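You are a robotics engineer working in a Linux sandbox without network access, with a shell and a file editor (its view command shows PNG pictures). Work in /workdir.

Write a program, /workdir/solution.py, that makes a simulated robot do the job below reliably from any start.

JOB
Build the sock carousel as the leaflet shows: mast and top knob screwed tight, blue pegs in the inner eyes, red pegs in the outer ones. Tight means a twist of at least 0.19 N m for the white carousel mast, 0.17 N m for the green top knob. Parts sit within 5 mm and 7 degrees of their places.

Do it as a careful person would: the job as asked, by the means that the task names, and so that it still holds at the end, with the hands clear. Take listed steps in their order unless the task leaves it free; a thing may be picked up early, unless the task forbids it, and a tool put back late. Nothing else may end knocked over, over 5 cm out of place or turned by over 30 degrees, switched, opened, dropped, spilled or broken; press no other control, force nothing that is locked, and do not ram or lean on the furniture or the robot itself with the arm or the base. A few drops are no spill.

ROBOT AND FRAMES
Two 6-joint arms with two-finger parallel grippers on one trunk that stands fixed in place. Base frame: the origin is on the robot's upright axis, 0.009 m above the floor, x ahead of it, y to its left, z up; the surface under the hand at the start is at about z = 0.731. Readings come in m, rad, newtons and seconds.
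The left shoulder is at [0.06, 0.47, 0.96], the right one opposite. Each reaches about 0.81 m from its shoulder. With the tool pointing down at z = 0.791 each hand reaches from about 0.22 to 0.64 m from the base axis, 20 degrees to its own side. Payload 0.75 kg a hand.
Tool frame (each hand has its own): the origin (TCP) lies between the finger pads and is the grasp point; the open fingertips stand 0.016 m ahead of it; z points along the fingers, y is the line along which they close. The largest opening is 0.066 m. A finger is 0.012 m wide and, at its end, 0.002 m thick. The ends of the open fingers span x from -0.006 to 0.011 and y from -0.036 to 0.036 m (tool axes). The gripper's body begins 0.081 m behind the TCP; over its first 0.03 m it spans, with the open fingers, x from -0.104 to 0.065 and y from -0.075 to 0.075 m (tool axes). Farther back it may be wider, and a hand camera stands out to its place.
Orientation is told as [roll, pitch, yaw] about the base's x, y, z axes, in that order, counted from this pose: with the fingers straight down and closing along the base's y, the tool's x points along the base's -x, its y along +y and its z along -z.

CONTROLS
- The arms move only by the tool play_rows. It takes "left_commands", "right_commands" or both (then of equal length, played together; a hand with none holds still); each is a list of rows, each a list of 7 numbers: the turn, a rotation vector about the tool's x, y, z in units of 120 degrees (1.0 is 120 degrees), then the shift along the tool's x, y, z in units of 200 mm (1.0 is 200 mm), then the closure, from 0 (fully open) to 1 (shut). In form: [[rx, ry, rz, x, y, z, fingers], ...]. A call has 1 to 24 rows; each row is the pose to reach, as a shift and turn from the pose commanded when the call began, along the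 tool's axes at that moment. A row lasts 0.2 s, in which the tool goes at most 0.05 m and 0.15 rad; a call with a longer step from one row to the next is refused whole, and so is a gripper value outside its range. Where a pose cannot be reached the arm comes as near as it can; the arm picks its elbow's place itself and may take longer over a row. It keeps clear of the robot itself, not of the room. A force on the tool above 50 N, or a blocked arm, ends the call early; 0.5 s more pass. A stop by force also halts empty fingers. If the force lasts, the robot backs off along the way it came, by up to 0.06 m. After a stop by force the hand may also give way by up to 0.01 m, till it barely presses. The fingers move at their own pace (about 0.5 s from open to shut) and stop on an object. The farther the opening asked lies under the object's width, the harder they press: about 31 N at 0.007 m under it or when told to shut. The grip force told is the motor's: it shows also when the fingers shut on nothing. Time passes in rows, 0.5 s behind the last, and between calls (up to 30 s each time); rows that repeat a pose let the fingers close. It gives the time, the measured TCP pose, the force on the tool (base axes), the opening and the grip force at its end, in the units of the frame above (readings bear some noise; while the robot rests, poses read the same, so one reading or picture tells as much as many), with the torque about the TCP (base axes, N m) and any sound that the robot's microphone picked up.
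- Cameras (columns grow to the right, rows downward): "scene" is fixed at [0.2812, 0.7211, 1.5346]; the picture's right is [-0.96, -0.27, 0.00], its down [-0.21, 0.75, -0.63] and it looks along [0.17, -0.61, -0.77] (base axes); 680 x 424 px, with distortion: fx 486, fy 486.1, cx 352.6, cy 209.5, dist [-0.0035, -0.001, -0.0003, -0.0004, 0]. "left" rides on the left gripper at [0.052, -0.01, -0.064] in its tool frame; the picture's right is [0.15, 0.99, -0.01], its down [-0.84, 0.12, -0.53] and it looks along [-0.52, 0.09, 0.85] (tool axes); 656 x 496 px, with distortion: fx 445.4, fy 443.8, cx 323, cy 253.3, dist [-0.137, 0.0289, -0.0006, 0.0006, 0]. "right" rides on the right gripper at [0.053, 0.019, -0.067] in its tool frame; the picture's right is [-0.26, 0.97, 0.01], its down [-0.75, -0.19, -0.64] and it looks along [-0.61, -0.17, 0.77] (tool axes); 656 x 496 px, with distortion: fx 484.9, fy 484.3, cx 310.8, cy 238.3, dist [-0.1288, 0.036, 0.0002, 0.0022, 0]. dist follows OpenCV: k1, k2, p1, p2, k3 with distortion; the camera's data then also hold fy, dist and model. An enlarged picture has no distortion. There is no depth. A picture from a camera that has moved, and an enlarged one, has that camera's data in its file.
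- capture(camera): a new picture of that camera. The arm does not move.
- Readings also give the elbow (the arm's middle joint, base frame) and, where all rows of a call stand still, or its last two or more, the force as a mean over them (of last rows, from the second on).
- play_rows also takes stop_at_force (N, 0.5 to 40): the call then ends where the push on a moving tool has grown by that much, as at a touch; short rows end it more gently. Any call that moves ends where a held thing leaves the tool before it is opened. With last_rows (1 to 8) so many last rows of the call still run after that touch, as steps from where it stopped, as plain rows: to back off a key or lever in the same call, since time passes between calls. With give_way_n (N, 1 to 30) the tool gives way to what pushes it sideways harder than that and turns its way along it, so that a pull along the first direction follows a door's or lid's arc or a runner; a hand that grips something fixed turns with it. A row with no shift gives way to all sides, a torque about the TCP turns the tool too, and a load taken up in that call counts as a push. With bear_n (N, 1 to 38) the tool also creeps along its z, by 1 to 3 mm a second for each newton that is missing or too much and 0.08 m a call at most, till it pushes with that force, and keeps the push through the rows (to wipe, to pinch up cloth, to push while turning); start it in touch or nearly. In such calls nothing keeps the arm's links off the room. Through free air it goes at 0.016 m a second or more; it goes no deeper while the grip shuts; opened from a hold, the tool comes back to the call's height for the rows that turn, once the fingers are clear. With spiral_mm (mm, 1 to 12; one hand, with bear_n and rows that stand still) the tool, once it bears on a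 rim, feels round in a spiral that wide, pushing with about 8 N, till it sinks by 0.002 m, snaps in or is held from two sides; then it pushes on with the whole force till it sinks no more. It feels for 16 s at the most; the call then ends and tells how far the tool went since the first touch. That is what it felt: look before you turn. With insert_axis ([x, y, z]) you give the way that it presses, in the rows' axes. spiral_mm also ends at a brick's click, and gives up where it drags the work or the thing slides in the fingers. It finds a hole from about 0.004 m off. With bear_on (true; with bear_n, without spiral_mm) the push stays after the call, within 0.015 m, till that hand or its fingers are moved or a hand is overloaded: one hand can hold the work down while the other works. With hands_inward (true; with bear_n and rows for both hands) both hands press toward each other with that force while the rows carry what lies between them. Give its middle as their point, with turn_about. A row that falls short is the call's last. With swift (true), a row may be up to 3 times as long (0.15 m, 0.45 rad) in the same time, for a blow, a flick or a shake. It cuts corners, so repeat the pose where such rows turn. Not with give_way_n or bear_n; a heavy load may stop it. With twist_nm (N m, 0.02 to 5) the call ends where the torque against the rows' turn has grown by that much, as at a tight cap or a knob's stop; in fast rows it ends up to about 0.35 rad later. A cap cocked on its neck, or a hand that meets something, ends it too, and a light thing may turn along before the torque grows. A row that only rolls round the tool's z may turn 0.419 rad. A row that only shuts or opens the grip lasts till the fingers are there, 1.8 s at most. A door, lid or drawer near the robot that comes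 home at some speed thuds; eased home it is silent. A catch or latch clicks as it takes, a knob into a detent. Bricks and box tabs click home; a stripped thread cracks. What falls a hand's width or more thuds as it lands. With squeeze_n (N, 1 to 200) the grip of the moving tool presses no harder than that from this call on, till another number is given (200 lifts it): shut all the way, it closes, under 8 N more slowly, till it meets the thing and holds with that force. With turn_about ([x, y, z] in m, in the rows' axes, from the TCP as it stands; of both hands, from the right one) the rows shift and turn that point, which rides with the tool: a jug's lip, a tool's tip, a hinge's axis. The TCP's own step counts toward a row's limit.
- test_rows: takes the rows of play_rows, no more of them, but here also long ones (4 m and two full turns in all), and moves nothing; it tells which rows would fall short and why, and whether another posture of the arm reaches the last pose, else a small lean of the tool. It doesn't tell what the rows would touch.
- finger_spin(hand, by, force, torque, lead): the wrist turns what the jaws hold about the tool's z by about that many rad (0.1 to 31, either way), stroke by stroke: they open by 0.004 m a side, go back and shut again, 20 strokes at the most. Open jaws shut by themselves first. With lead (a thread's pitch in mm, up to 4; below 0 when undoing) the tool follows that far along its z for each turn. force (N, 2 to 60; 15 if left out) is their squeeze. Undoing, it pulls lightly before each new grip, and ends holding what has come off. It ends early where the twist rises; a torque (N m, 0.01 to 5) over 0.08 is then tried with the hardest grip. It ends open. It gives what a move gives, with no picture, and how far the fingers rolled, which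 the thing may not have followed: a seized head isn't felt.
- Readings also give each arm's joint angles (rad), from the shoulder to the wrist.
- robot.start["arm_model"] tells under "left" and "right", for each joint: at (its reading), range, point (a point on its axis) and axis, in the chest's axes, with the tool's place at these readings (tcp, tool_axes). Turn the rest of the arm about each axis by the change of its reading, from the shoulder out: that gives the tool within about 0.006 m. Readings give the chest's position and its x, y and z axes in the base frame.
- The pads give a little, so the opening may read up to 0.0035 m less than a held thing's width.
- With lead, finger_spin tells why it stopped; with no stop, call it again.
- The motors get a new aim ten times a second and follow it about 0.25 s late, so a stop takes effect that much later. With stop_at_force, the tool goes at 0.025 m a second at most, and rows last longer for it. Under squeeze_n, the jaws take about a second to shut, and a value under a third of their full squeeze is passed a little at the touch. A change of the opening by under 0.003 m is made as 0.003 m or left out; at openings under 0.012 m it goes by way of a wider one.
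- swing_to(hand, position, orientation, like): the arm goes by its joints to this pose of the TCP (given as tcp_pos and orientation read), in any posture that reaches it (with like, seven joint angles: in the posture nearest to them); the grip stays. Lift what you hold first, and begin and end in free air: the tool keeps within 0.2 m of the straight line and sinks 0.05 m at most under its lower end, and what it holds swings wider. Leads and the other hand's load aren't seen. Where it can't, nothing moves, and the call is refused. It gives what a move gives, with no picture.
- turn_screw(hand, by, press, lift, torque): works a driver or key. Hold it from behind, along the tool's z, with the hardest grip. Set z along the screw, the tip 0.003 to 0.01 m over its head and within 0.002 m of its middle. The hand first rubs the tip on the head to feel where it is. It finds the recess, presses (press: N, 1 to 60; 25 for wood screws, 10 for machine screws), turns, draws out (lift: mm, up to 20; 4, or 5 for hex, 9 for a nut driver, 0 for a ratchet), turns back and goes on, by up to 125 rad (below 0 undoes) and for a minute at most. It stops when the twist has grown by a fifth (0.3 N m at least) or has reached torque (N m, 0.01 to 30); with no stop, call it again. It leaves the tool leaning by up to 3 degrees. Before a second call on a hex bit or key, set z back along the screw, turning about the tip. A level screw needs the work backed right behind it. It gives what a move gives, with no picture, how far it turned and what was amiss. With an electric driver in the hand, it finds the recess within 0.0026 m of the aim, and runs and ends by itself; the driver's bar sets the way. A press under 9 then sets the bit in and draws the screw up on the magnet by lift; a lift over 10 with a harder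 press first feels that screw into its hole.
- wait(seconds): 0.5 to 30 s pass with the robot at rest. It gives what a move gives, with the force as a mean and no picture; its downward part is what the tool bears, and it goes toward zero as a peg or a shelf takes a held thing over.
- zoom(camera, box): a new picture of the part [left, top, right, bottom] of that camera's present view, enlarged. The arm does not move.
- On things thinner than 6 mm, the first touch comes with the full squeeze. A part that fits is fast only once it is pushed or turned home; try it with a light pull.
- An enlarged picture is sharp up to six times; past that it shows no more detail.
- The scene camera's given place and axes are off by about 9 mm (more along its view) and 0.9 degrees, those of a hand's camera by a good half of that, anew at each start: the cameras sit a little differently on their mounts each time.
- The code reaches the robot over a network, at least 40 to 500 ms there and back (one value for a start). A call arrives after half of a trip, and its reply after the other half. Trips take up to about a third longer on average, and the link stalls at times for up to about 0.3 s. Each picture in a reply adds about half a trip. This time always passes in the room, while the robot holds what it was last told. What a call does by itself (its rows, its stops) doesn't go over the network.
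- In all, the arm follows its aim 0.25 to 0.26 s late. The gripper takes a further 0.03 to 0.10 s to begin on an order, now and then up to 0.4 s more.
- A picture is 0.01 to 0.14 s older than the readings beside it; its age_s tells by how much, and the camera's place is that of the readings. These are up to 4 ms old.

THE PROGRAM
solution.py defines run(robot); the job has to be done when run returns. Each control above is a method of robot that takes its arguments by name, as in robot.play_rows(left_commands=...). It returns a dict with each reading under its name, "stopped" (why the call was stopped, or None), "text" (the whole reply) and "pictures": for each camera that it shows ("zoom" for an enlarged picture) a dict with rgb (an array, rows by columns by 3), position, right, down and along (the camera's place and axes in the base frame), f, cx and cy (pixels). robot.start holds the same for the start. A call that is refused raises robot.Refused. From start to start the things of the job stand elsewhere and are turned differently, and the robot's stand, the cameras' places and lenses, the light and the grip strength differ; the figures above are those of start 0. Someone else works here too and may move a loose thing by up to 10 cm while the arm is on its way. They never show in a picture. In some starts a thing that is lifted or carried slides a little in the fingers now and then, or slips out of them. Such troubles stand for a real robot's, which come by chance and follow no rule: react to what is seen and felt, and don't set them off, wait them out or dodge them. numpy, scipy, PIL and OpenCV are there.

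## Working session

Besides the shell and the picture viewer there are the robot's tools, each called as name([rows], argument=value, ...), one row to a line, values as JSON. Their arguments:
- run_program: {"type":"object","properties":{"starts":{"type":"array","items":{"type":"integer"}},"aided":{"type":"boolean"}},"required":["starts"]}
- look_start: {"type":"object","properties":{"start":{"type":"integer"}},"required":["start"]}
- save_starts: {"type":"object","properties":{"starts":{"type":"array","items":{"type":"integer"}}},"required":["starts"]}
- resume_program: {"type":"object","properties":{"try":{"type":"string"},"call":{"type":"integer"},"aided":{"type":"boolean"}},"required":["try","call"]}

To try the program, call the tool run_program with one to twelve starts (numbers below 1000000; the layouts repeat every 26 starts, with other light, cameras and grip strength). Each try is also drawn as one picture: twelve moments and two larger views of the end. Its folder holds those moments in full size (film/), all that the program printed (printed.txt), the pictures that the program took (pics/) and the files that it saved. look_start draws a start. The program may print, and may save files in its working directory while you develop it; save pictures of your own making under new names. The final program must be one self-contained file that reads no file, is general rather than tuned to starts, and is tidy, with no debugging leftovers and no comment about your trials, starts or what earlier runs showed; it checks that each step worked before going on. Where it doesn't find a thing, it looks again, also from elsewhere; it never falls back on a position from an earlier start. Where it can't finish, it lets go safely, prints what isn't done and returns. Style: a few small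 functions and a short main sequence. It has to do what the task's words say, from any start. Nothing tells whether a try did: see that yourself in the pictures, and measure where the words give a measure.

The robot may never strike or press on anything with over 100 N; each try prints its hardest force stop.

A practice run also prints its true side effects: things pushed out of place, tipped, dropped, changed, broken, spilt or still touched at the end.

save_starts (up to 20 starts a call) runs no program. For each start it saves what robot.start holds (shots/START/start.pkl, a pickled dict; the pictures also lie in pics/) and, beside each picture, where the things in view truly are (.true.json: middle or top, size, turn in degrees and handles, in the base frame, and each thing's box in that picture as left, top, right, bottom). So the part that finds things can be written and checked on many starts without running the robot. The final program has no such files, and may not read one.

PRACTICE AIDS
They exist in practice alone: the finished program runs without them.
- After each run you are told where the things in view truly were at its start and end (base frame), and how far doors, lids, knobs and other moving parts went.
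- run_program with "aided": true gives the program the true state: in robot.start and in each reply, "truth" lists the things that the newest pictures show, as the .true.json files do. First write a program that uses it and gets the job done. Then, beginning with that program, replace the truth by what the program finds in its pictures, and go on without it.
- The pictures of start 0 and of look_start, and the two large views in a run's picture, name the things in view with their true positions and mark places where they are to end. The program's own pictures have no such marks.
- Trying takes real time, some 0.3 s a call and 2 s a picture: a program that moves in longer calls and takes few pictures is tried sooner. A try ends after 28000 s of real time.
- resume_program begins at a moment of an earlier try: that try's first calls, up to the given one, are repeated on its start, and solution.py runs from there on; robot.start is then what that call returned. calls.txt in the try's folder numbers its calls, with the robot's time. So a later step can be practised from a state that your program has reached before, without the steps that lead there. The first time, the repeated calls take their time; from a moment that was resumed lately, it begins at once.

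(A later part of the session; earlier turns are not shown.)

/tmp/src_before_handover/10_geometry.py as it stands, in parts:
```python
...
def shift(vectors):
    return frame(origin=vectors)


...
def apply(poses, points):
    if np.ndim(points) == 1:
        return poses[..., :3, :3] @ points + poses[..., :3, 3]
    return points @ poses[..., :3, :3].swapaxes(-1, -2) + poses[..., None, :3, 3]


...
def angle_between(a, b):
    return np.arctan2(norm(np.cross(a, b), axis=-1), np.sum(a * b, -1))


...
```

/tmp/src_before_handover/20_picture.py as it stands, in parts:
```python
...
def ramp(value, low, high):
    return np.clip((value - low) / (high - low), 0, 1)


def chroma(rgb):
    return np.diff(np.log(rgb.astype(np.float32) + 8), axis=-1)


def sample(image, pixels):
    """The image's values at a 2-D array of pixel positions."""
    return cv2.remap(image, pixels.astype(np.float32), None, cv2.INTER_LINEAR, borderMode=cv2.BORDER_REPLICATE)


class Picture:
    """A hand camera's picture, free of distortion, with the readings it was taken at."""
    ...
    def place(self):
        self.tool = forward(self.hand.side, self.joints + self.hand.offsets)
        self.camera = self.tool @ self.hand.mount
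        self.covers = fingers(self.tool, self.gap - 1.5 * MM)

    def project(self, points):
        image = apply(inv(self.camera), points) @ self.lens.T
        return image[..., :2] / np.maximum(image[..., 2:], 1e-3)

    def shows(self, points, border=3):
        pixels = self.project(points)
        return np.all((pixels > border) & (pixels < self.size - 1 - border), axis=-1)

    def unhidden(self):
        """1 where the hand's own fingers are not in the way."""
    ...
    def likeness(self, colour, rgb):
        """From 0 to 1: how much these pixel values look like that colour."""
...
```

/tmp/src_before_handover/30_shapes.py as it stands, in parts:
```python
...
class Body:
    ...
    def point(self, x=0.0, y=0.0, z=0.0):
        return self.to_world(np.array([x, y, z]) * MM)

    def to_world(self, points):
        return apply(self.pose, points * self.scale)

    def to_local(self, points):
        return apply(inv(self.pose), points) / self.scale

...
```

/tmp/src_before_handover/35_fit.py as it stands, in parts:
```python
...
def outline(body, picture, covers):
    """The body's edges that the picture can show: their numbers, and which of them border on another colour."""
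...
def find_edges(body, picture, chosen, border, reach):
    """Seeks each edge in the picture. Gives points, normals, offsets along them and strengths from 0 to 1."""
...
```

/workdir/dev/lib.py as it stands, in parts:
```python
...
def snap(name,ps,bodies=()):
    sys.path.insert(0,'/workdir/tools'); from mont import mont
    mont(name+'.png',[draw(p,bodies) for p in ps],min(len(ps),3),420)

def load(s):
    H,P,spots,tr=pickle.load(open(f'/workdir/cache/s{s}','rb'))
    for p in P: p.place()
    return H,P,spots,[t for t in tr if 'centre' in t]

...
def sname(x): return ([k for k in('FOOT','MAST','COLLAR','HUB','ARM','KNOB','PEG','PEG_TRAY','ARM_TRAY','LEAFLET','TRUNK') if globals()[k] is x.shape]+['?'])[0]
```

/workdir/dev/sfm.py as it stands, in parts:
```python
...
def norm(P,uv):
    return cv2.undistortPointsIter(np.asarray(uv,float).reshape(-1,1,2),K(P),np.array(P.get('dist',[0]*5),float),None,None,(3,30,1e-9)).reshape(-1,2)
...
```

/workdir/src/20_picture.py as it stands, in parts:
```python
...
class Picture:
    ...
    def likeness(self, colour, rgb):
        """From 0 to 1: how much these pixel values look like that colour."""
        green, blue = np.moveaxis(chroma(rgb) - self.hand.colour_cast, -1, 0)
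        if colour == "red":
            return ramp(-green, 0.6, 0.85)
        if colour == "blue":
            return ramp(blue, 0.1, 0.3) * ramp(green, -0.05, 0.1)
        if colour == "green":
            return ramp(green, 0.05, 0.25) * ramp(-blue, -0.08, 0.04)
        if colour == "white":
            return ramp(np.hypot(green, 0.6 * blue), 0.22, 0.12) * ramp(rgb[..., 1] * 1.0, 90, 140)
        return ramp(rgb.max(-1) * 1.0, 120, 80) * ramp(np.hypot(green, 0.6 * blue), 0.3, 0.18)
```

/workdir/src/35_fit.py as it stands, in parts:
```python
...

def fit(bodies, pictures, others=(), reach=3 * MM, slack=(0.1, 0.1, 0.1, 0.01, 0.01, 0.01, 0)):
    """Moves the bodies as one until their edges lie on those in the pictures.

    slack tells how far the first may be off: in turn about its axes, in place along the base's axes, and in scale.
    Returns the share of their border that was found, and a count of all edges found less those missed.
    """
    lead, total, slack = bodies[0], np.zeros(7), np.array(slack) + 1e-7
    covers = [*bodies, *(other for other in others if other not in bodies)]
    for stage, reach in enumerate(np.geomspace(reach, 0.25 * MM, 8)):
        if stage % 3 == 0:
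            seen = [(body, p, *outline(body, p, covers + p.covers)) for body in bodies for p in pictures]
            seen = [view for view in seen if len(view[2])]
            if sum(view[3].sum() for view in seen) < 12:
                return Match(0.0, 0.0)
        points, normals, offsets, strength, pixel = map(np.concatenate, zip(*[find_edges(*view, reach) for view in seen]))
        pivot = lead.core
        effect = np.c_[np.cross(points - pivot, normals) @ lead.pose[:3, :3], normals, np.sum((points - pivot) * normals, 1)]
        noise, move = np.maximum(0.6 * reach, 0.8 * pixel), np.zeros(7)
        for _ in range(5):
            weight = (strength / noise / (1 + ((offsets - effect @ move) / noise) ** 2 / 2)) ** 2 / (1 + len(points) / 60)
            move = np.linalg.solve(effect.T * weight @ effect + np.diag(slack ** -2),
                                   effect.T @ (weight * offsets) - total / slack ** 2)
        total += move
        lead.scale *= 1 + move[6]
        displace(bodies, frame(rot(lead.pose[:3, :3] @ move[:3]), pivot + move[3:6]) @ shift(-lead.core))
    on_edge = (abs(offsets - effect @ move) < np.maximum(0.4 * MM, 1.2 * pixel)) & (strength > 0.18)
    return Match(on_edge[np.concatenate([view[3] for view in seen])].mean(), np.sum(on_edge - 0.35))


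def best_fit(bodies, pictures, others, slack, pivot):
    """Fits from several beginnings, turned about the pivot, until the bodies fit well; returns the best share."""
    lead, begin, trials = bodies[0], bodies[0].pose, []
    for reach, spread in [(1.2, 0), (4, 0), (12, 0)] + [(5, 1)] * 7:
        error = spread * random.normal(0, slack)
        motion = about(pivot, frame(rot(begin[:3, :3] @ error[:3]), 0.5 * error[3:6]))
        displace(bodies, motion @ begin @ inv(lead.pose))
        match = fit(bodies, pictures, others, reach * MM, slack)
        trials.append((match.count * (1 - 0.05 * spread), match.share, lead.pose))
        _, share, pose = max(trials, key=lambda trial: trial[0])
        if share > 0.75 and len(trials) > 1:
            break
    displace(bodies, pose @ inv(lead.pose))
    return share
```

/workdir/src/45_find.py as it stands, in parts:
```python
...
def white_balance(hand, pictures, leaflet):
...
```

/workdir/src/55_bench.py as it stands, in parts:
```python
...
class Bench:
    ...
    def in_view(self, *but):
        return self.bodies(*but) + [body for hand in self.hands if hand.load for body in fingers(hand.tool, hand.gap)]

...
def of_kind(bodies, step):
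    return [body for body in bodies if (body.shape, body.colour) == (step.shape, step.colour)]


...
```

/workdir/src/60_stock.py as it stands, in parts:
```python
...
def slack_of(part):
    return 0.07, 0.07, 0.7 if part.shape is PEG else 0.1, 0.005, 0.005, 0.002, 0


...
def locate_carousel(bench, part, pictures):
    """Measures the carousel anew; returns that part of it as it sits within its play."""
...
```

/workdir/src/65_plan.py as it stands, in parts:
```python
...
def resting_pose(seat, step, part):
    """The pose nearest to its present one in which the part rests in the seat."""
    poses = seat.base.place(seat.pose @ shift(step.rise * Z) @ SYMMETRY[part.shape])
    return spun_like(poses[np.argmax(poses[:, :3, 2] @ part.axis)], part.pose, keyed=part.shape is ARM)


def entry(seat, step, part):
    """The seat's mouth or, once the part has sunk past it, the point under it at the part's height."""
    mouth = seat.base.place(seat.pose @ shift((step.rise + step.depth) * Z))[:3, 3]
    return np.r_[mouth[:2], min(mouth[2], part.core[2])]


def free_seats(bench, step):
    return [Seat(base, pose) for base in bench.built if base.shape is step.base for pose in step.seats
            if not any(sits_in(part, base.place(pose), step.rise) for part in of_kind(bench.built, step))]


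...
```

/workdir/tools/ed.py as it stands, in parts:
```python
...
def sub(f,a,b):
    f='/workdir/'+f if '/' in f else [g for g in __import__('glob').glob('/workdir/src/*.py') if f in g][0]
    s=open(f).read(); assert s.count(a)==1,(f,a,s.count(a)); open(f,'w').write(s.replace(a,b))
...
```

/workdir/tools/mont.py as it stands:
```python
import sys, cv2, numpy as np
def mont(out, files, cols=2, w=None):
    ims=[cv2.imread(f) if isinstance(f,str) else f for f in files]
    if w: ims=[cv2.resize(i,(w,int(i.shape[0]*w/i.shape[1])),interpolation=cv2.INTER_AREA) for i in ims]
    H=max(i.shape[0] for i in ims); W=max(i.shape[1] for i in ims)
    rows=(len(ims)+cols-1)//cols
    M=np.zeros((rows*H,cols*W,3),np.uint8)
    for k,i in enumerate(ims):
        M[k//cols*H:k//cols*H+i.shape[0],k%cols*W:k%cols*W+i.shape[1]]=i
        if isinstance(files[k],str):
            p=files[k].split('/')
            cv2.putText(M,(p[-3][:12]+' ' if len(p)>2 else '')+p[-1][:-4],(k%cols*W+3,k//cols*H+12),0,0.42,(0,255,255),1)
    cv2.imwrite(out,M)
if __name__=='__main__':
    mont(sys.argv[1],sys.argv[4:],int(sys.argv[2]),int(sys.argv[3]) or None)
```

```bash
cd /workdir && awk '$1>=490' runs/037_start4/log.txt | cut -c1-170 | grep -v "fit FOOT\|fit HUB" | tail -n +7 | tail -62; R=runs/037_start4/fits; python tools/mont.py view/a.png 2 656 $R/0343_0.jpg $R/0387_0.jpg $R/0649_0.jpg $R/0734_0.jpg
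```

```text
 496  942.6   fit ARM 0.76 (0.2 0.4 0.8) <0.0 0.2 0.1> err(3.7 -1.5 -0.3)
 497  944.8  approach -> F[ 1.4 -0.2  4.6] T[0.1  0.31 0.11] gap 22.0
 498  946.0  shut_on -> w 11.3 F[ 3.1 -2.9  6.8] T[0.06 0.39 0.14] gap 10.1
 500  948.6  fit ARM 0.98 (-0.5 -1.0 0.6) <0.8 0.0 0.0> err(4.0 -2.6 1.0)
 500  948.6  put_on 
 503  957.8   line_up left cost 0.2 at (335.8 34.0 952.7) tilt 8 q[-1.    0.49  1.24 -0.01  1.28 -0.  ] nudge(0.0 0.0 0.0)
 504  957.8    fit ARM 0.91 (-0.4 -0.2 -0.0) <-0.1 0.4 -0.7> err(2.0 -2.4 -0.1)
 513  968.5    settle 1.2 5.5 5.5 5.5 5.5 5.5 5.5 5.5 5.5 5.5 (0.1 -0.9 5.4)
 514  968.5    fit ARM 0.52 (-4.3 0.0 -0.8) <1.9 4.0 -3.1> err(-3.7 -2.7 -0.9)
 523  981.0    settle 1.2 7.5 7.2 7.0 6.9 6.9 6.8 6.8 6.7 6.7 (-0.7 -1.7 6.5)
 524  981.0    fit ARM 0.72 (-6.0 4.2 3.1) <-0.6 -14.9 3.4> err(-7.0 0.7 4.4)
 533  994.4    settle 1.2 6.1 6.0 5.8 5.8 5.8 5.7 5.8 5.8 5.7 (0.7 -1.1 5.6)
 534  994.4    fit ARM 0.67 (0.1 1.1 -0.5) <-1.6 -1.8 0.2> err(-5.5 1.8 7.7)
 542 1003.9    settle 1.2 5.1 5.1 4.9 4.9 4.9 4.9 4.9 4.9 (0.5 0.1 4.8)
 543 1003.9    fit ARM 0.59 (0.4 -0.6 0.4) <-2.6 -2.0 -0.1> err(-3.8 0.5 9.3)
 551 1013.2    settle 0.7 3.8 4.2 4.1 4.1 4.0 3.8 3.8 3.8 3.8 (1.2 -0.4 3.6)
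 551 1013.2   line_up -> off(1.2 -0.4 31.1)
 552 1014.6   lower -> left 31.3 off(1.4 -0.4 30.9) <-1.0 -0.9 -0.1> F[ 13.7 -17.   10.2] T[ 0.27  0.15 -0.02] gap 10.1
 553 1014.6    fit ARM 0.62 (-0.5 1.8 -3.0) <6.1 5.0 1.0> err(-5.3 3.0 4.6)
 553 1014.6   has_entered -> False
 554 1017.4   line_up left cost 0.2 at (335.8 34.0 952.7) tilt 8 q[-1.    0.49  1.24 -0.01  1.28 -0.  ] nudge(0.0 0.0 0.0)
 555 1017.4    fit ARM 0.64 (0.9 -0.6 -0.1) <-1.6 -1.5 -0.1> err(-3.6 1.8 4.6)
 563 1027.4    settle 1.2 4.2 4.1 4.0 4.2 4.1 4.1 4.1 4.1 (0.7 -1.3 3.8)
 564 1027.4    fit ARM 0.58 (-3.0 1.4 -2.6) <1.3 0.2 -1.7> err(-8.2 3.6 0.7)
 566 1031.0   line_up -> off(0.6 -0.4 28.4)
 567 1032.5   lower -> left 28.1 off(0.9 -1.3 27.8) <-1.0 -0.4 0.1> F[  8.4 -10.1  17.3] T[ 0.43  0.24 -0.08] gap 10.1
 568 1032.5    fit ARM 0.52 (-1.6 0.5 -1.4) <6.8 4.3 -1.6> err(-10.2 4.4 -1.0)
 568 1032.5   has_entered -> False
 569 1036.6   line_up left cost 0.2 at (335.8 34.0 952.7) tilt 8 q[-1.    0.49  1.24 -0.01  1.28 -0.  ] nudge(-1.0 1.5 0.0)
 570 1036.6    fit ARM 0.54 (1.1 -0.5 0.0) <0.4 1.5 1.7> err(-8.4 5.1 -2.1)
 578 1046.7    settle 1.2 5.1 4.5 4.6 4.6 4.6 4.6 4.6 4.6 (0.7 -0.6 4.5)
 579 1046.7    fit ARM 0.56 (-2.5 -1.7 2.9) <-2.7 -3.4 -2.8> err(-11.4 2.1 0.8)
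 588 1058.8    settle 1.2 5.8 5.5 5.4 5.4 5.3 5.3 5.3 5.3 5.3 (1.2 -0.9 5.1)
 589 1058.8    fit ARM 0.50 (0.6 -0.1 0.1) <-0.7 -0.3 0.4> err(-10.4 1.9 1.9)
 598 1069.4    settle 1.2 5.4 5.4 5.4 5.5 5.3 5.3 5.3 5.3 5.3 (1.3 -1.1 5.0)
 599 1069.4    fit ARM 0.61 (0.5 0.7 0.2) <0.2 0.7 1.0> err(-10.0 2.0 1.4)
 608 1080.0    settle 1.2 5.7 5.6 5.6 5.6 5.6 5.6 5.6 5.5 5.5 (0.8 -0.5 5.4)
 609 1080.0    fit ARM 0.57 (0.3 -0.6 -1.2) <0.2 0.2 -0.1> err(-9.4 1.6 0.4)
 617 1089.3    settle 0.7 4.6 4.6 4.6 4.6 4.6 4.6 4.6 4.6 4.6 (1.2 -0.9 4.3)
 617 1089.3   line_up -> off(1.2 -0.9 31.8)
 618 1090.7   lower -> left 31.2 off(2.1 -2.5 31.0) <-0.9 -0.5 0.1> F[ 7.7 -8.1 17.1] T[ 0.36  0.27 -0.05] gap 10.1
 619 1090.7    fit ARM 0.60 (-1.3 0.6 1.9) <-0.4 -0.9 -0.8> err(-10.7 2.6 3.2)
 619 1090.7   has_entered -> False
 620 1094.3   line_up left cost 0.2 at (335.8 34.0 952.7) tilt 8 q[-1.    0.49  1.24 -0.01  1.28 -0.  ] nudge(1.0 -1.5 0.0)
 621 1094.3    fit ARM 0.57 (-1.1 1.4 0.0) <-0.1 0.5 0.4> err(-11.0 3.1 3.6)
 631 1106.2    settle 1.2 5.2 4.9 4.7 4.7 4.8 4.8 4.8 4.8 4.8 (1.0 -1.5 4.5)
 632 1106.2    fit ARM 0.43 (-7.1 3.0 1.1) <5.1 1.8 -4.3> err(-19.7 6.6 3.5)
 642 1118.2    settle 1.2 6.4 6.4 6.4 6.4 6.4 6.5 6.4 6.4 6.4 (1.1 -1.9 6.1)
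 643 1118.2    fit ARM 0.41 (-9.3 2.9 1.6) <-1.7 -3.3 -6.3> err(-30.1 8.6 4.9)
 648 1125.5    settle 1.2 6.4 6.1 5.4 5.3 1.4 (1.1 -0.1 0.9)
 649 1125.5    fit ARM 0.20 (2.4 -5.7 -0.3) <-2.8 -2.5 3.6> err(-25.5 2.1 8.3)
 649 1125.5    FAILED in line_up a part is not where it was
 649 1125.5 free_hands 
 649 1125.5 take_stock 
 727 1279.3 take_stock -> foot (323.2 53.6 741.1) scale 0.942 ARM(350.6 389.9 768.0)/1/0.84 ARM(380.4 74.0 932.3)/5/0.74 KNOB(480.7 -121.9 751.8)/1/0.95 PEG(317.1 -107.6 
 727 1279.3 advance CKPT white arms real 1629
 727 1279.3 advance CKPT white arms real 1629
 727 1279.3  put_on 
 733 1326.8   line_up left cost 1.4 at (285.4 18.4 946.6) tilt 17 q[-1.03  0.75  0.82 -0.19  1.8   1.47] nudge(0.0 0.0 0.0)
 734 1326.8    fit ARM 0.08 (3.1 -4.9 -0.8) <2.7 3.6 6.2> err(19.2 22.2 9.7)
 734 1326.8    FAILED in line_up a part is not where it was
 734 1326.8 END real 1671
```

View /workdir/view/a.png

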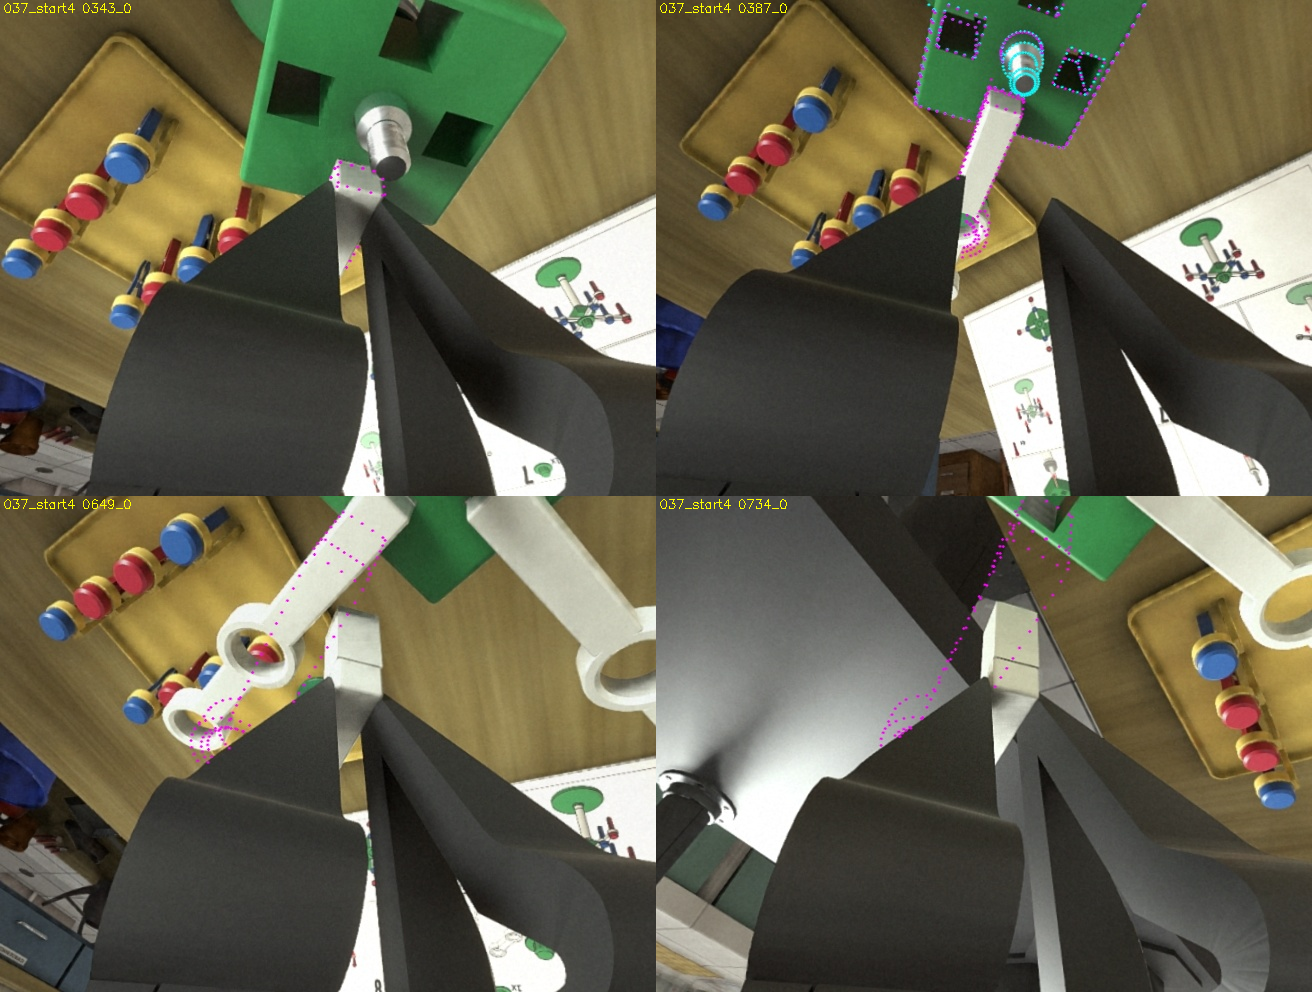

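```bash
cd /workdir && ls runs/037_start0 runs/037_start0/pics | head -40; ls runs/037_start0/pics | wc -l; sed -n 255,262p runs/037_start0/calls.txt; cat runs/037_start0/pics/$(ls runs/037_start0/pics | grep json | sed -n 60p) | head -c 900; du -sh runs; df -h /workdir | tail -1
```

```text
runs/037_start0:
calls.txt
ck
film
film.png
fits
log.txt
pics
printed.txt
settle.pkl
solution.py
survey0408.pkl

runs/037_start0/pics:
000_left.json
000_left.png
000_right.json
000_right.png
000_scene.json
000_scene.png
009_left.json
009_left.png
012_left.json
012_left.png
016_left.json
016_left.png
020_left.json
020_left.png
024_left.json
024_left.png
028_left.json
028_left.png
031_left.json
031_left.png
035_left.json
035_left.png
039_left.json
039_left.png
042_left.json
042_left.png
568
255 480.2 s play_rows
256 481.3 s play_rows
257 482.5 s play_rows
258 484.2 s play_rows
259 485.8 s play_rows
260 486.0 s capture
261 492.7 s play_rows
262 493.6 s swing_to
{"position": [0.3563, 0.1567, 1.0699], "right": [0.5194, 0.8536, -0.0392], "down": [0.4441, -0.2305, 0.8658], "along": [0.73, -0.4672, -0.4988], "f": 445.4, "cx": 323.0, "cy": 253.3, "fy": 443.8, "dist": [-0.137, 0.0289, -0.0006, 0.0006, 0], "model": "radial", "age_s": 0.035}3.3G	runs
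/dev/vda        252G  5.3G   76G   7% /
```

```bash
cd /workdir && cat tools/ed.py && cp -r src /tmp/src_037 && python - <<'EOF'
import sys; sys.path.insert(0,'/workdir/tools'); from ed import *
sub('35_',"slack=(0.1, 0.1, 0.1, 0.01, 0.01, 0.01, 0)):","slack=(0.1, 0.1, 0.1, 0.01, 0.01, 0.01, 0), pivot=None):")
sub('35_',"slack tells how far the first may be off: in turn about its axes, in place along the base's axes, and in scale.","slack tells how far the first may be off at the pivot: in turn about its axes, along the base's axes, and in scale.")
sub('35_',"    covers = [*bodies, *(other","    centre = lead.shape.core if pivot is None else lead.to_local(pivot)\n    covers = [*bodies, *(other")
sub('35_',"        pivot = lead.core\n","        pivot = lead.to_world(centre)\n")
sub('35_',"@ shift(-lead.core))","@ shift(-lead.to_world(centre)))")
sub('35_',"reach * MM, slack)\n","reach * MM, slack, apply(motion, pivot))\n")
EOF
cat > /tmp/t1.py <<'EOF'
import sys; sys.path[:0]=['/workdir/dev']
import lib; from lib import *
for f in ['037_start2/fail0461','037_start2/fail0505','037_start4/fail0343','037_start2/fail1298']:
    name,a,poses,tr=pickle.load(open(f'/workdir/runs/{f}.pkl','rb'))
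    for x,p in poses: x.pose=p
    b,part,pics=a[:3]; p=pics[0]
    if '1298' in f: fit([part],pics,b.in_view(),4*MM,slack_of(part))
    ch,bo=outline(part,p,b.in_view()+p.covers)
    pts,nr,off,st,px=find_edges(part,p,ch,bo,.5*MM)
    ins=sample(p.rgb,p.project((pts+(off-2*px)[:,None]*nr)[None]))[0]; out=sample(p.rgb,p.project((pts+(off+2*px)[:,None]*nr)[None]))[0]
    print(f,len(ch),bo.sum(),p.hand.colour_cast)
    for k in np.flatnonzero(bo)[::max(1,bo.sum()//14)]: print('  ',p.project(pts[k]).round(),'%.2f %.2f'%(off[k]*1000,st[k]),ins[k],out[k],p.likeness(part.colour,ins[k]).round(2))
EOF
OMP_NUM_THREADS=1 python /tmp/t1.py
```

```text
import re
def sub(f,a,b):
    f='/workdir/'+f if '/' in f else [g for g in __import__('glob').glob('/workdir/src/*.py') if f in g][0]
    s=open(f).read(); assert s.count(a)==1,(f,a,s.count(a)); open(f,'w').write(s.replace(a,b))
def fn(name,text):
    "replace the top-level def of that name in src"
    for f in sorted(__import__('glob').glob('/workdir/src/*.py')):
        s=open(f).read(); m=re.search(r'^def %s\(.*?(?=^\S|\Z)'%name,s,re.S|re.M)
        if m:
            open(f,'w').write(s[:m.start()]+(text.strip('\n')+'\n\n\n' if text.strip() else '')+s[m.end():]); return
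    raise KeyError(name)
037_start2/fail0461 140 8 [-0.06 -0.03]
   [372. 206.] -0.09 0.27 [106 105  98] [51 58 47] 0.3
   [372. 211.] -0.07 0.27 [103 104  96] [60 77 61] 0.28
   [373. 216.] -0.02 0.36 [105 109  98] [62 78 61] 0.38
   [274. 448.] 0.88 0.03 [40 38 34] [37 35 33] 0.0
   [276. 446.] 0.34 0.02 [39 35 32] [39 35 33] 0.0
   [277. 434.] -0.31 0.01 [39 36 34] [39 36 33] 0.0
   [277. 438.] 0.06 0.01 [38 36 35] [40 38 35] 0.0
   [276. 442.] 0.84 0.03 [41 38 35] [37 34 31] 0.0
037_start2/fail0505 144 12 [-0.06 -0.03]
   [372. 206.] -0.09 0.15 [93 95 84] [47 65 48] 0.1
   [372. 211.] -0.09 0.11 [90 92 82] [48 65 47] 0.04
   [373. 216.] -0.03 0.16 [92 95 85] [48 65 48] 0.1
   [373. 221.] -0.01 0.38 [112 110 101] [50 68 50] 0.4
   [286. 394.] 0.01 0.87 [206 191 181] [171 133  98] 1.0
   [274. 449.] -0.09 0.01 [37 34 31] [36 33 31] 0.0
   [276. 446.] 0.13 0.03 [35 32 29] [38 36 33] 0.0
   [279. 426.] -0.34 0.01 [35 31 30] [36 33 31] 0.0
   [278. 430.] -0.04 0.01 [35 34 32] [35 33 31] 0.0
   [278. 434.] 0.92 0.02 [35 32 31] [36 33 29] 0.0
   [277. 438.] -0.13 0.01 [35 32 29] [36 36 31] 0.0
   [277. 442.] -0.36 0.02 [37 34 31] [37 34 31] 0.0
037_start4/fail0343 53 6 [ 0.   -0.02]
   [384. 198.] -0.60 0.90 [187 191 174] [52 55 44] 1.0
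   [382. 178.] -0.05 0.77 [145 149 136] [51 51 46] 1.0
   [383. 182.] -0.62 0.88 [149 155 140] [57 71 55] 1.0
   [383. 186.] -0.60 0.89 [150 156 141] [57 71 54] 1.0
   [384. 190.] -0.63 0.89 [156 163 146] [61 71 56] 1.0
   [385. 194.] -0.64 0.90 [188 193 176] [66 77 60] 1.0
037_start2/fail1298 125 30 [ 0.04 -0.04]
   [301.  36.] -0.11 0.85 [116  44  36] [140 125  91] 1.0
   [297.  34.] 0.45 0.09 [104  57  40] [184 174 113] 0.0
   [293.  33.] 0.37 0.09 [105  56  35] [181 170 108] 0.02
   [272.  92.] 0.04 0.08 [162  94  90] [ 87 125  97] 0.0
   [277.  91.] -0.00 0.08 [161  95  90] [106 142 118] 0.0
   [283.  89.] 0.12 0.08 [160  99  93] [132 165 146] 0.0
   [288.  87.] 0.15 0.08 [161 102  98] [148 179 164] 0.0
   [293.  85.] 0.08 0.09 [164 102  98] [165 196 181] 0.0
   [297.  83.] 0.08 0.09 [166 107 104] [184 214 201] 0.0
   [301.  81.] 0.08 0.09 [168 113 110] [202 229 220] 0.0
   [305.  78.] -0.04 0.07 [174 114 112] [153 140  96] 0.0
   [303.  40.] -0.06 0.83 [123  46  37] [145 124  88] 1.0
   [305.  50.] -0.36 0.73 [129  45  40] [127  91  55] 1.0
   [308.  60.] -0.16 0.79 [133  48  43] [140 114  63] 1.0
   [309.  71.] 0.17 0.08 [181 127 124] [125 105  52] 0.0
```

```bash
cd /workdir && cat dev/findtest.py; cat > /tmp/t2.py <<'EOF'
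import sys; sys.path[:0]=['/workdir/dev']
import lib; from lib import *
for s in [*range(13),36]:
    H,P,spots,tr=load(s); known,trays,T=pickle.load(open(f'/workdir/cache/k{s}','rb'))
    for h in H: white_balance(h,P,known[0])
    z=known[3].point()[2]; pts=np.c_[CELLS[T>.01][::7],np.full((T>.01).sum(),z)[::7]]
    red=np.vstack([b.point(x,y,71) for b in known if b.colour=='red' for x in(-4,4) for y in (-4,4)])
    def ch(q): return np.vstack([(chroma(sample(p.rgb,p.project(q[None]))[0])-p.hand.colour_cast)[p.shows(q)&(sample(p.unhidden(),p.project(q[None]))[0]>.9)] for p in P])
    a,r=ch(pts),ch(red); m=lambda c,k:-c[:,0]+k*np.minimum(c[:,1],0)
    print(s,'bg',np.median(a,0),'red',np.median(r,0),*['| k%.1f bg %s red %s'%(k,np.percentile(m(a,k),[90,98]),np.percentile(m(r,k),[15,50])) for k in (0,.6)])
EOF
OMP_NUM_THREADS=1 python /tmp/t2.py
```

```text
import sys; sys.path[:0]=['/workdir/dev','/workdir/tools']
from lib import *
for s in map(int,sys.argv[1:]):
    H,P,spots,tr=load(s); t0=time.time()
    lf=find_leaflet(spots)
    for h in H: white_balance(h,P,lf[0])
    m=Body(FOOT,'green',np.eye(4)); foot=m.at(next(guesses(m,P,np.arange(.72,.81,VOXEL),CELLS[...,0]>0,lf))[0]); fit([foot],P,reach=12*MM,slack=(0,0,0,.02,.02,.02,.1)); f=fit([foot],P,slack=(0,0,0,.02,.02,.02,.1)).share
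    ft=[t for t in tr if 'foot' in t['name']][0]; off=foot.point(0,0,23)-ft['centre']; z=foot.point()[2]
    v=plan_view(P,z+.004); T=find_table(v,foot); trays=[find_tray(v,(T>.009)&(sg*(CELLS[...,1]-foot.point()[1])>.08),S,foot) for sg,S in((1,ARM_TRAY),(-1,PEG_TRAY))]
    o='%d foot %.2f scale %.3f %.0fs'%(s,f,foot.scale/true_scale(tr),time.time()-t0)
    known=lf+trays+[foot]
    for name,n in (('green square hub',1),('green top knob',1),('black thrust collar',1),('white carousel mast',1),('white carousel arm',4),('blue swivel peg',4),('red swivel peg',4)):
        S,c,zz=KINDS[name]; t0=time.time(); o+=' |'+name[-4:]
        B=find(Body(S,c,np.eye(4),foot.scale),n,P,z+np.arange(0,.15,VOXEL),T>0,known); dt=time.time()-t0; known+=B
        for b in B:
            c0=b.point((S.low+S.high)[0]/2/MM,0,zz)-off
            d=min([norm(c0-t['centre']) for t in tr if t['name']==name] or [-.001])
            o+=' %d/%.0f/%d'%(fit([b],closest(P,b.core),known).share*100,d*1000,angle_between(b.axis,Z)/DEG)
        o+=' %.0fs'%dt
    print(o); pickle.dump((known,trays,T),open(f'cache/k{s}','wb'))
0 bg [-0.14 -0.6 ] red [-1.21  0.23] | k0.0 bg [0.18 0.25] red [1.05 1.21] | k0.6 bg [-0.06  0.02] red [1.05 1.21]
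1 bg [-0.24 -0.16] red [-1.21  0.2 ] | k0.0 bg [0.34 0.36] red [0.83 1.21] | k0.6 bg [0.24 0.27] red [0.83 1.21]
2 bg [-0.21 -0.34] red [-1.05  0.01] | k0.0 bg [0.25 0.28] red [0.97 1.05] | k0.6 bg [0.05 0.07] red [0.97 1.05]
3 bg [-0.27 -0.2 ] red [-1.29  0.05] | k0.0 bg [0.31 0.33] red [1.02 1.29] | k0.6 bg [0.2  0.23] red [0.99 1.29]
4 bg [-0.12 -0.46] red [-1.04  0.15] | k0.0 bg [0.16 0.2 ] red [0.87 1.04] | k0.6 bg [-0.11 -0.03] red [0.87 1.04]
5 bg [-0.31 -0.2 ] red [-0.96  0.09] | k0.0 bg [0.43 0.46] red [0.81 0.96] | k0.6 bg [0.32 0.35] red [0.81 0.96]
6 bg [-0.15 -0.51] red [-0.94 -0.39] | k0.0 bg [0.21 0.27] red [0.85 0.94] | k0.6 bg [-0.06  0.03] red [0.67 0.71]
7 bg [-0.26 -0.23] red [-1.17 -0.06] | k0.0 bg [0.3  0.34] red [0.98 1.17] | k0.6 bg [0.17 0.21] red [0.94 1.13]
8 bg [-0.18 -0.32] red [-1.31  0.43] | k0.0 bg [0.2  0.23] red [1.03 1.31] | k0.6 bg [0.05 0.07] red [1.03 1.31]
9 bg [-0.31 -0.37] red [-1.22 -0.45] | k0.0 bg [0.35 0.37] red [0.98 1.22] | k0.6 bg [0.15 0.18] red [0.83 0.93]
10 bg [-0.19 -0.7 ] red [-1.11 -0.14] | k0.0 bg [0.22 0.25] red [0.67 1.11] | k0.6 bg [-0.09  0.01] red [0.55 1.02]
11 bg [-0.17 -0.75] red [-1.1   0.24] | k0.0 bg [0.22 0.24] red [0.78 1.1 ] | k0.6 bg [-0.15  0.02] red [0.78 1.1 ]
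12 bg [-0.23 -0.12] red [-1.21  0.16] | k0.0 bg [0.28 0.3 ] red [0.94 1.21] | k0.6 bg [0.21 0.23] red [0.94 1.21]
36 bg [-0.21 -0.49] red [-1.1   0.05] | k0.0 bg [0.26 0.29] red [0.82 1.1 ] | k0.6 bg [-0.01  0.05] red [0.77 1.09]
```

```bash
cd /workdir && python - <<'EOF'
import sys; sys.path.insert(0,'/workdir/tools'); from ed import *
sub('20_',"return ramp(-green, 0.6, 0.85)","return ramp(0.4 * np.minimum(blue, 0) - green, 0.43, 0.7)")
sub('20_',"90, 140)","70, 130)")
EOF
cat > dev/cks.py <<'EOF'
"checkpoints with the picture taken just before each"
import sys,json; sys.path[:0]=['/workdir/dev']
import lib; from lib import *
def cases(run):
    for l in open(f'/workdir/runs/{run}/log.txt'):
        if 'look_back ->' in l:
            n,t=l.split()[:2]; f=f'/workdir/runs/{run}/ck/{t}.pkl'; g=glob.glob(f'/workdir/runs/{run}/pics/{int(n):03d}_*.png')
            if os.path.exists(f) and g:
                b=pickle.load(open(f,'rb')); h=b.hands['right' in g[0]]
                d=json.load(open(g[0][:-3]+'json')); d['rgb']=cv2.imread(g[0])[...,::-1]
                yield n,b,Picture(h,d),l.split('->')[1].strip()
EOF
cat > /tmp/t3.py <<'EOF'
import sys; sys.path[:0]=['/workdir/dev']
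from cks import *
for run in sys.argv[1:]:
  for n,b,p,old in cases(run):
    part=b.built.pop(); step=[s for s in STEPS if of_kind([part],s)][0]
    seat=min(free_seats(b,step),key=lambda s:norm(part.at(s.base.place(s.pose)).core-part.core))
    try: seat=seat._replace(base=locate_carousel(b,seat.base,[p]))
    except Failed: print(n,'nobase'); continue
    o='%4s %-6s%s %-30s'%(n,sname(part),'^' if b.not_home else ' ',old)
    rest=resting_pose(seat,step,part); home=shift(-step.rise*Z)@rest
    for lat,tl,sc in ((.3,.07,0),(.3,.07,.03),(.1,.02,0),(.3,.015,.03)):
        tr=[part.at(shift(h*Z)@rest) for h in np.arange(-step.rise,6*MM,5*MM)]
        ms=[fit([t],[p],b.in_view(part),slack=(tl,tl,slack_of(part)[2],lat*MM,lat*MM,4*MM,sc),pivot=entry(seat,step,t)) for t in tr]
        k=np.argmax([m.count for m in ms]); t=tr[k]; r=(apply(inv(home),t.core)-part.shape.core*part.scale)*1000
        o+='| %.2f %3.1f %4.1f t%.0f %s'%(ms[k].share,norm(r[:2]),r[2],angle_between(t.axis,home[:3,2])/DEG,'%.3f'%(t.scale/part.scale) if sc else '')
    print(o,flush=True)
EOF
export OMP_NUM_THREADS=1; (python /tmp/t3.py 037_start0 > /tmp/o1 2>&1 &) ; python /tmp/t3.py 037_start2 037_start3; cat /tmp/o1
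```

```text
292 nobase
1136 nobase
1227 nobase
1266 nobase
1294 nobase
443 nobase
819 nobase
168 nobase
850 nobase
929 nobase
1261 nobase
```

```bash
cd /workdir && grep capture runs/037_start0/calls.txt | head -40 | awk '{printf $1" "}'; echo; ls runs/037_start0/pics | grep png | sort -n | head -43 | tr '\n' ' '; grep -c capture runs/037_start0/calls.txt
```

```text
7 10 13 16 19 22 25 28 31 34 37 40 46 49 52 55 58 61 64 67 70 73 76 79 85 87 109 114 116 121 124 127 130 131 137 140 144 145 148 151 
000_left.png 000_right.png 000_scene.png 009_left.png 012_left.png 016_left.png 020_left.png 024_left.png 028_left.png 031_left.png 035_left.png 039_left.png 042_left.png 046_left.png 049_left.png 058_right.png 062_right.png 066_right.png 070_right.png 074_right.png 078_right.png 081_right.png 085_right.png 088_right.png 092_right.png 096_right.png 099_right.png 106_left.png 109_left.png 133_left.png 139_right.png 141_right.png 147_right.png 150_right.png 154_left.png 157_left.png 158_right.png 165_right.png 168_left.png 172_left.png 173_right.png 177_right.png 180_left.png 281
```

```bash
cd /workdir && cat > dev/cks.py <<'EOF'
"checkpoints with the picture taken just before each"
import sys,json; sys.path[:0]=['/workdir/dev']
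import lib; from lib import *
def pic_files(run):
    return dict(zip([l.split()[0] for l in open(f'/workdir/runs/{run}/calls.txt') if 'capture' in l],sorted(glob.glob(f'/workdir/runs/{run}/pics/*.png'),key=lambda f:int(f.split('/')[-1].split('_')[0]))[3:]))
def cases(run):
    files=pic_files(run)
    for l in open(f'/workdir/runs/{run}/log.txt'):
        if 'look_back ->' in l:
            n,t=l.split()[:2]; f=f'/workdir/runs/{run}/ck/{t}.pkl'; g=files[n]
            if os.path.exists(f):
                b=pickle.load(open(f,'rb')); h=b.hands['right' in g]
                d=json.load(open(g[:-3]+'json')); d['rgb']=cv2.imread(g)[...,::-1]
                yield n,b,Picture(h,d),l.split('->')[1].strip()
EOF
export OMP_NUM_THREADS=1; (python /tmp/t3.py 037_start0 > /tmp/o1 2>&1 &) ; python /tmp/t3.py 037_start2 037_start3; cat /tmp/o1
```

```text
 292 MAST  ^ rel(-1.3 0.8 6.5) tilt 0.1    | 0.99 0.4  5.1 t0 | 0.99 0.4  5.0 t0 1.001| 0.99 0.4  5.1 t0 | 0.99 0.2  4.9 t0 1.002
 410 COLLAR  rel(-0.8 0.9 -1.2) tilt 0.4   | 0.96 0.1 -1.3 t0 | 0.98 0.1 -1.4 t0 1.001| 0.96 0.1 -1.4 t0 | 0.98 0.1 -1.4 t0 1.001
438 nobase
 610 ARM     rel(-0.6 -0.1 0.9) tilt 0.8   | 0.95 0.0  0.3 t1 | 0.95 0.2  0.2 t1 1.004| 0.95 0.0  0.3 t0 | 0.95 0.0  0.3 t0 1.000
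 637 ARM     rel(-1.2 0.3 0.6) tilt 2.6    | 0.95 0.4 -0.5 t2 | 0.94 0.7 -1.1 t3 1.011| 0.94 0.5 -0.7 t2 | 0.94 0.4 -0.7 t1 0.998
 663 ARM     rel(-0.5 0.1 1.5) tilt 0.5    | 0.89 0.1  1.1 t1 | 0.89 0.1  1.1 t1 1.002| 0.91 0.1  1.2 t0 | 0.91 0.2  1.3 t0 0.997
 696 ARM     rel(-0.2 1.1 1.1) tilt 1.3    | 0.91 1.0  1.2 t1 | 0.93 0.5  0.7 t1 1.008| 0.92 1.1  1.2 t1 | 0.94 0.5  0.6 t0 1.010
 751 KNOB  ^ rel(-0.4 -0.9 7.5) tilt 1.3   | 0.87 0.0  7.2 t1 | 0.86 0.3  7.5 t1 0.998| 0.87 0.0  7.3 t1 | 0.86 0.0  7.3 t0 1.001
 905 PEG   ^ rel(0.6 0.4 8.7) tilt 2.7     | 0.93 0.1  7.7 t1 | 0.94 0.2  7.7 t1 0.999| 0.94 0.2  7.7 t1 | 0.93 0.2  7.8 t1 0.998
 932 PEG     rel(-0.4 0.4 0.7) tilt 1.4    | 0.96 0.5  1.0 t1 | 0.97 0.5  1.3 t1 0.995| 0.89 0.2  1.1 t1 | 0.91 0.3  1.1 t0 0.997
 976 PEG   ^ rel(-0.2 -0.1 8.1) tilt 3.2   | 0.97 0.4  8.1 t3 | 0.95 0.4  8.0 t3 1.001| 0.99 0.4  8.2 t1 | 0.97 0.5  8.3 t1 0.997
1060 PEG     rel(-1.4 -0.0 2.3) tilt 2.7   | 0.99 0.1  1.7 t2 | 0.98 0.3  2.1 t2 0.993| 0.98 0.1  1.6 t1 | 0.98 0.1  1.5 t0 1.002
1107 PEG   ^ rel(-1.0 0.9 12.5) tilt 0.5   | 0.93 0.7 12.2 t1 | 0.90 0.7 12.1 t1 1.005| 0.87 0.6 12.2 t1 | 0.93 0.8 12.0 t1 1.006
1136 PEG     rel(0.4 0.2 0.9) tilt 1.3     | 0.91 0.0  0.8 t1 | 0.89 0.0  0.7 t1 1.002| 0.91 0.0  0.8 t1 | 0.92 0.0  0.9 t0 0.999
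1199 PEG   ^ rel(0.4 0.1 13.4) tilt 1.0    | 0.95 0.4 13.2 t1 | 0.99 0.4 13.1 t1 1.001| 0.92 0.4 13.2 t1 | 0.93 0.4 13.3 t0 0.998
1227 PEG     rel(-0.5 0.5 0.1) tilt 0.7    | 0.99 0.4  0.8 t1 | 0.99 0.3  1.4 t1 0.986| 0.95 0.2  1.0 t1 | 0.99 0.3  1.4 t1 0.985
1266 PEG   ^ rel(-1.2 0.7 3.1) tilt 1.0    | 0.80 0.5  4.5 t3 | 0.81 0.4  5.3 t2 0.985| 0.49 0.3  5.4 t1 | 0.87 0.6  5.6 t1 0.982
1294 PEG     rel(-2.4 3.1 -4.4) tilt 2.9   | 0.79 0.2  1.1 t2 | 0.80 0.1  1.8 t3 0.989| 0.78 0.1  0.8 t1 | 0.78 0.1  1.2 t1 0.993
 191 MAST  ^ rel(-0.8 -0.8 4.4) tilt 0.5   | 0.98 0.6  4.0 t1 | 0.98 0.8  4.4 t1 0.997| 0.97 0.6  4.0 t1 | 0.97 0.7  4.3 t1 0.998
 301 COLLAR  rel(0.9 0.8 -1.5) tilt 0.8    | 0.73 0.2 -0.4 t1 | 0.76 0.1  0.1 t0 0.987| 0.72 0.0 -0.1 t1 | 0.75 0.1 -0.0 t0 0.988
 366 HUB     rel(1.6 1.2 -0.8) tilt 0.3    | 0.90 0.2 -0.9 t0 | 0.91 0.2 -1.0 t0 1.003| 0.88 0.0 -0.9 t0 | 0.90 0.2 -1.0 t0 1.003
 394 ARM     rel(-0.3 0.1 -0.5) tilt 2.8   | 0.93 0.1 -0.8 t3 | 0.94 0.2 -1.0 t3 1.002| 0.94 0.1 -1.0 t2 | 0.93 0.7 -0.1 t2 0.983
 419 ARM     rel(-0.0 0.2 -1.0) tilt 3.0   | 0.96 0.3 -1.1 t3 | 0.97 0.5 -1.7 t3 1.008| 0.82 0.4 -1.4 t2 | 0.92 0.6 -0.6 t2 0.985
 443 ARM     rel(2.1 0.5 -1.8) tilt 0.6    | 0.87 0.2  0.4 t1 | 0.86 0.6  1.1 t1 0.989| 0.87 0.1  0.3 t0 | 0.87 0.7  1.2 t0 0.986
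 476 ARM     rel(-0.6 0.0 0.5) tilt 0.2    | 1.00 0.2  0.3 t0 | 0.99 0.2  0.5 t0 0.998| 0.99 0.2  0.2 t0 | 0.99 0.2  0.5 t0 0.997
 553 KNOB  ^ rel(1.7 -2.3 7.7) tilt 0.9    | 0.93 0.2  7.3 t0 | 0.97 0.1  7.4 t0 0.992| 0.92 0.1  7.3 t0 | 0.97 0.1  7.5 t0 0.992
 714 PEG   ^ rel(-0.7 0.7 15.4) tilt 0.6   | 0.90 0.9 15.1 t1 | 0.87 0.9 15.3 t1 0.996| 0.89 0.8 15.2 t1 | 0.95 0.9 15.2 t1 0.998
 745 PEG     rel(-0.5 0.5 0.9) tilt 0.7    | 0.60 0.7  1.1 t5 | 0.63 0.7  1.8 t5 0.987| 0.35 0.1  0.8 t1 | 0.41 0.4  1.3 t0 0.994
 792 PEG   ^ rel(0.2 -0.3 12.6) tilt 0.7   | 1.00 0.2 11.9 t1 | 1.00 0.2 11.8 t1 1.004| 1.00 0.2 12.0 t0 | 1.00 0.2 11.9 t0 1.003
 819 PEG     rel(-0.1 0.7 0.8) tilt 1.9    | 0.97 0.3  0.9 t1 | 0.98 0.3  1.1 t2 0.994| 0.93 0.1  0.9 t1 | 0.98 0.3  0.9 t1 0.999
 868 PEG   ^ rel(-1.3 0.5 15.1) tilt 2.1   | 0.97 1.0 14.4 t3 | 0.97 0.9 14.3 t3 1.006| 0.98 1.0 14.4 t2 | 0.96 1.1 14.3 t2 1.006
 898 PEG     rel(0.1 -0.0 0.6) tilt 1.5    | 0.72 0.3  1.7 t3 | 0.90 0.2  3.1 t1 0.971| 0.59 0.1  2.4 t1 | 0.90 0.3  3.6 t0 0.965
 961 PEG   ^ rel(-1.1 1.1 4.3) tilt 3.5    | 0.92 0.7  4.6 t4 | 0.91 0.2  5.7 t4 0.985| 0.70 0.2  5.6 t1 | 0.88 0.5  6.4 t1 0.974
 168 MAST  ^ rel(0.4 0.7 5.0) tilt 0.4     | 1.00 0.3  5.5 t0 | 1.00 0.3  5.5 t0 0.999| 1.00 0.3  5.5 t0 | 1.00 0.3  5.5 t0 0.999
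 289 COLLAR  rel(-1.0 1.0 -0.3) tilt 1.0   | 0.80 0.1 -0.2 t1 | 0.85 0.1 -0.3 t1 1.005| 0.79 0.0 -0.3 t0 | 0.84 0.0 -0.3 t0 1.004
 320 HUB     rel(-2.4 0.1 -0.1) tilt 0.4   | 0.98 0.3  0.2 t0 | 1.00 0.3  0.6 t0 0.995| 0.89 0.1  0.4 t1 | 1.00 0.3  0.6 t0 0.995
 436 ARM     rel(0.1 -0.1 -1.5) tilt 2.9   | 0.92 0.1 -1.4 t3 | 0.93 0.2 -1.2 t3 0.995| 0.92 0.1 -1.6 t3 | 0.93 0.9 -0.5 t2 0.978
 462 ARM     rel(-0.6 0.2 0.1) tilt 2.2    | 0.96 0.3 -0.6 t2 | 0.96 0.4 -0.8 t2 1.005| 0.96 0.3 -0.8 t2 | 1.00 0.3 -0.9 t1 1.004
 489 ARM     rel(-0.6 0.2 1.2) tilt 0.5    | 0.87 0.1  0.9 t1 | 0.89 0.2  0.7 t1 1.004| 0.87 0.1  0.8 t1 | 0.87 0.3  0.4 t0 1.006
 516 ARM     rel(-0.5 0.0 0.8) tilt 0.3    | 1.00 0.2  1.7 t1 | 0.99 0.3  1.7 t0 0.993| 0.99 0.2  2.0 t1 | 1.00 0.4  1.5 t0 0.993
 575 KNOB  ^ rel(-1.2 -2.8 6.4) tilt 0.1   | 0.87 0.0  9.1 t1 | 0.91 0.1  9.3 t1 0.991| 0.85 0.0  9.2 t0 | 0.88 0.1  9.1 t0 0.993
 733 PEG   ^ rel(0.1 0.1 17.2) tilt 1.6    | 0.93 0.3 17.0 t1 | 0.94 0.6 16.4 t1 1.010| 0.95 0.4 17.1 t1 | 0.95 0.5 16.8 t1 1.005
786 nobase
 820 PEG   ^ rel(0.4 -0.5 7.9) tilt 0.3    | 0.95 0.1  7.4 t0 | 0.88 0.1  7.1 t1 1.009| 0.91 0.2  7.4 t0 | 0.95 0.2  7.3 t0 1.007
 850 PEG     rel(-0.2 0.3 0.6) tilt 1.3    | 0.93 0.5  1.2 t1 | 0.94 0.5  1.5 t1 0.996| 0.74 0.1  1.3 t1 | 0.96 0.5  1.6 t1 0.995
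 898 PEG   ^ rel(-0.7 1.0 16.8) tilt 1.9   | 0.95 0.7 16.7 t2 | 0.95 0.6 16.3 t1 1.011| 0.98 0.6 16.5 t2 | 0.95 0.6 16.1 t1 1.014
 929 PEG     rel(0.3 -0.1 -0.0) tilt 0.3   | 0.80 0.1  0.7 t0 | 0.78 0.1  0.3 t0 1.006| 0.83 0.0  0.5 t0 | 0.78 0.1  0.4 t0 1.004
 983 PEG   ^ rel(0.1 0.6 4.2) tilt 1.7     | 0.93 0.5  4.9 t2 | 0.96 0.5  4.8 t2 1.003| 0.93 0.3  4.9 t2 | 0.93 0.6  4.9 t1 1.001
1011 PEG     rel(-0.3 -0.2 0.3) tilt 1.5   | 0.88 0.4  0.6 t1 | 0.87 0.4  0.4 t1 1.003| 0.74 0.1  0.7 t0 | 0.87 0.4  0.7 t1 1.001
1051 PEG   ^ rel(-1.1 -1.0 14.8) tilt 2.0  | 0.71 1.2 14.8 t4 | 0.76 1.3 13.9 t4 1.014| 0.74 1.3 14.8 t3 | 0.80 1.6 14.5 t2 1.006
1085 PEG     rel(-0.2 0.8 -0.0) tilt 1.4   | 0.85 0.3  0.4 t2 | 0.90 0.3  1.5 t2 0.984| 0.64 0.1  0.6 t1 | 0.79 0.2  0.9 t1 0.990
1146 PEG   ^ rel(0.4 -1.1 7.1) tilt 1.7    | 0.86 0.2  8.4 t2 | 0.88 0.2  8.5 t2 0.997| 0.83 0.1  8.4 t1 | 0.93 0.3  8.5 t1 0.997
1181 PEG     rel(-0.1 -0.7 -0.5) tilt 2.7  | 0.90 0.4  0.5 t2 | 0.93 0.5  0.7 t2 0.994| 0.57 0.0  1.3 t1 | 0.73 0.4  1.3 t1 0.990
1227 PEG   ^ rel(-1.1 1.5 6.6) tilt 1.1    | 0.95 0.2  6.1 t1 | 0.99 0.1  5.7 t1 1.015| 0.96 0.1  6.1 t1 | 0.99 0.1  5.8 t0 1.013
1261 PEG     rel(-3.6 -0.5 -4.5) tilt 1.1  | 0.86 0.2 -0.5 t3 | 0.89 0.1  0.1 t3 0.986| 0.79 0.1 -0.8 t1 | 0.78 0.1 -0.7 t0 0.994
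1314 PEG   ^ rel(-0.5 -0.5 5.4) tilt 3.0   | 0.95 0.3  6.2 t3 | 0.94 0.3  6.4 t3 0.990| 0.93 0.2  6.3 t1 | 0.92 0.3  6.7 t0 0.982
```

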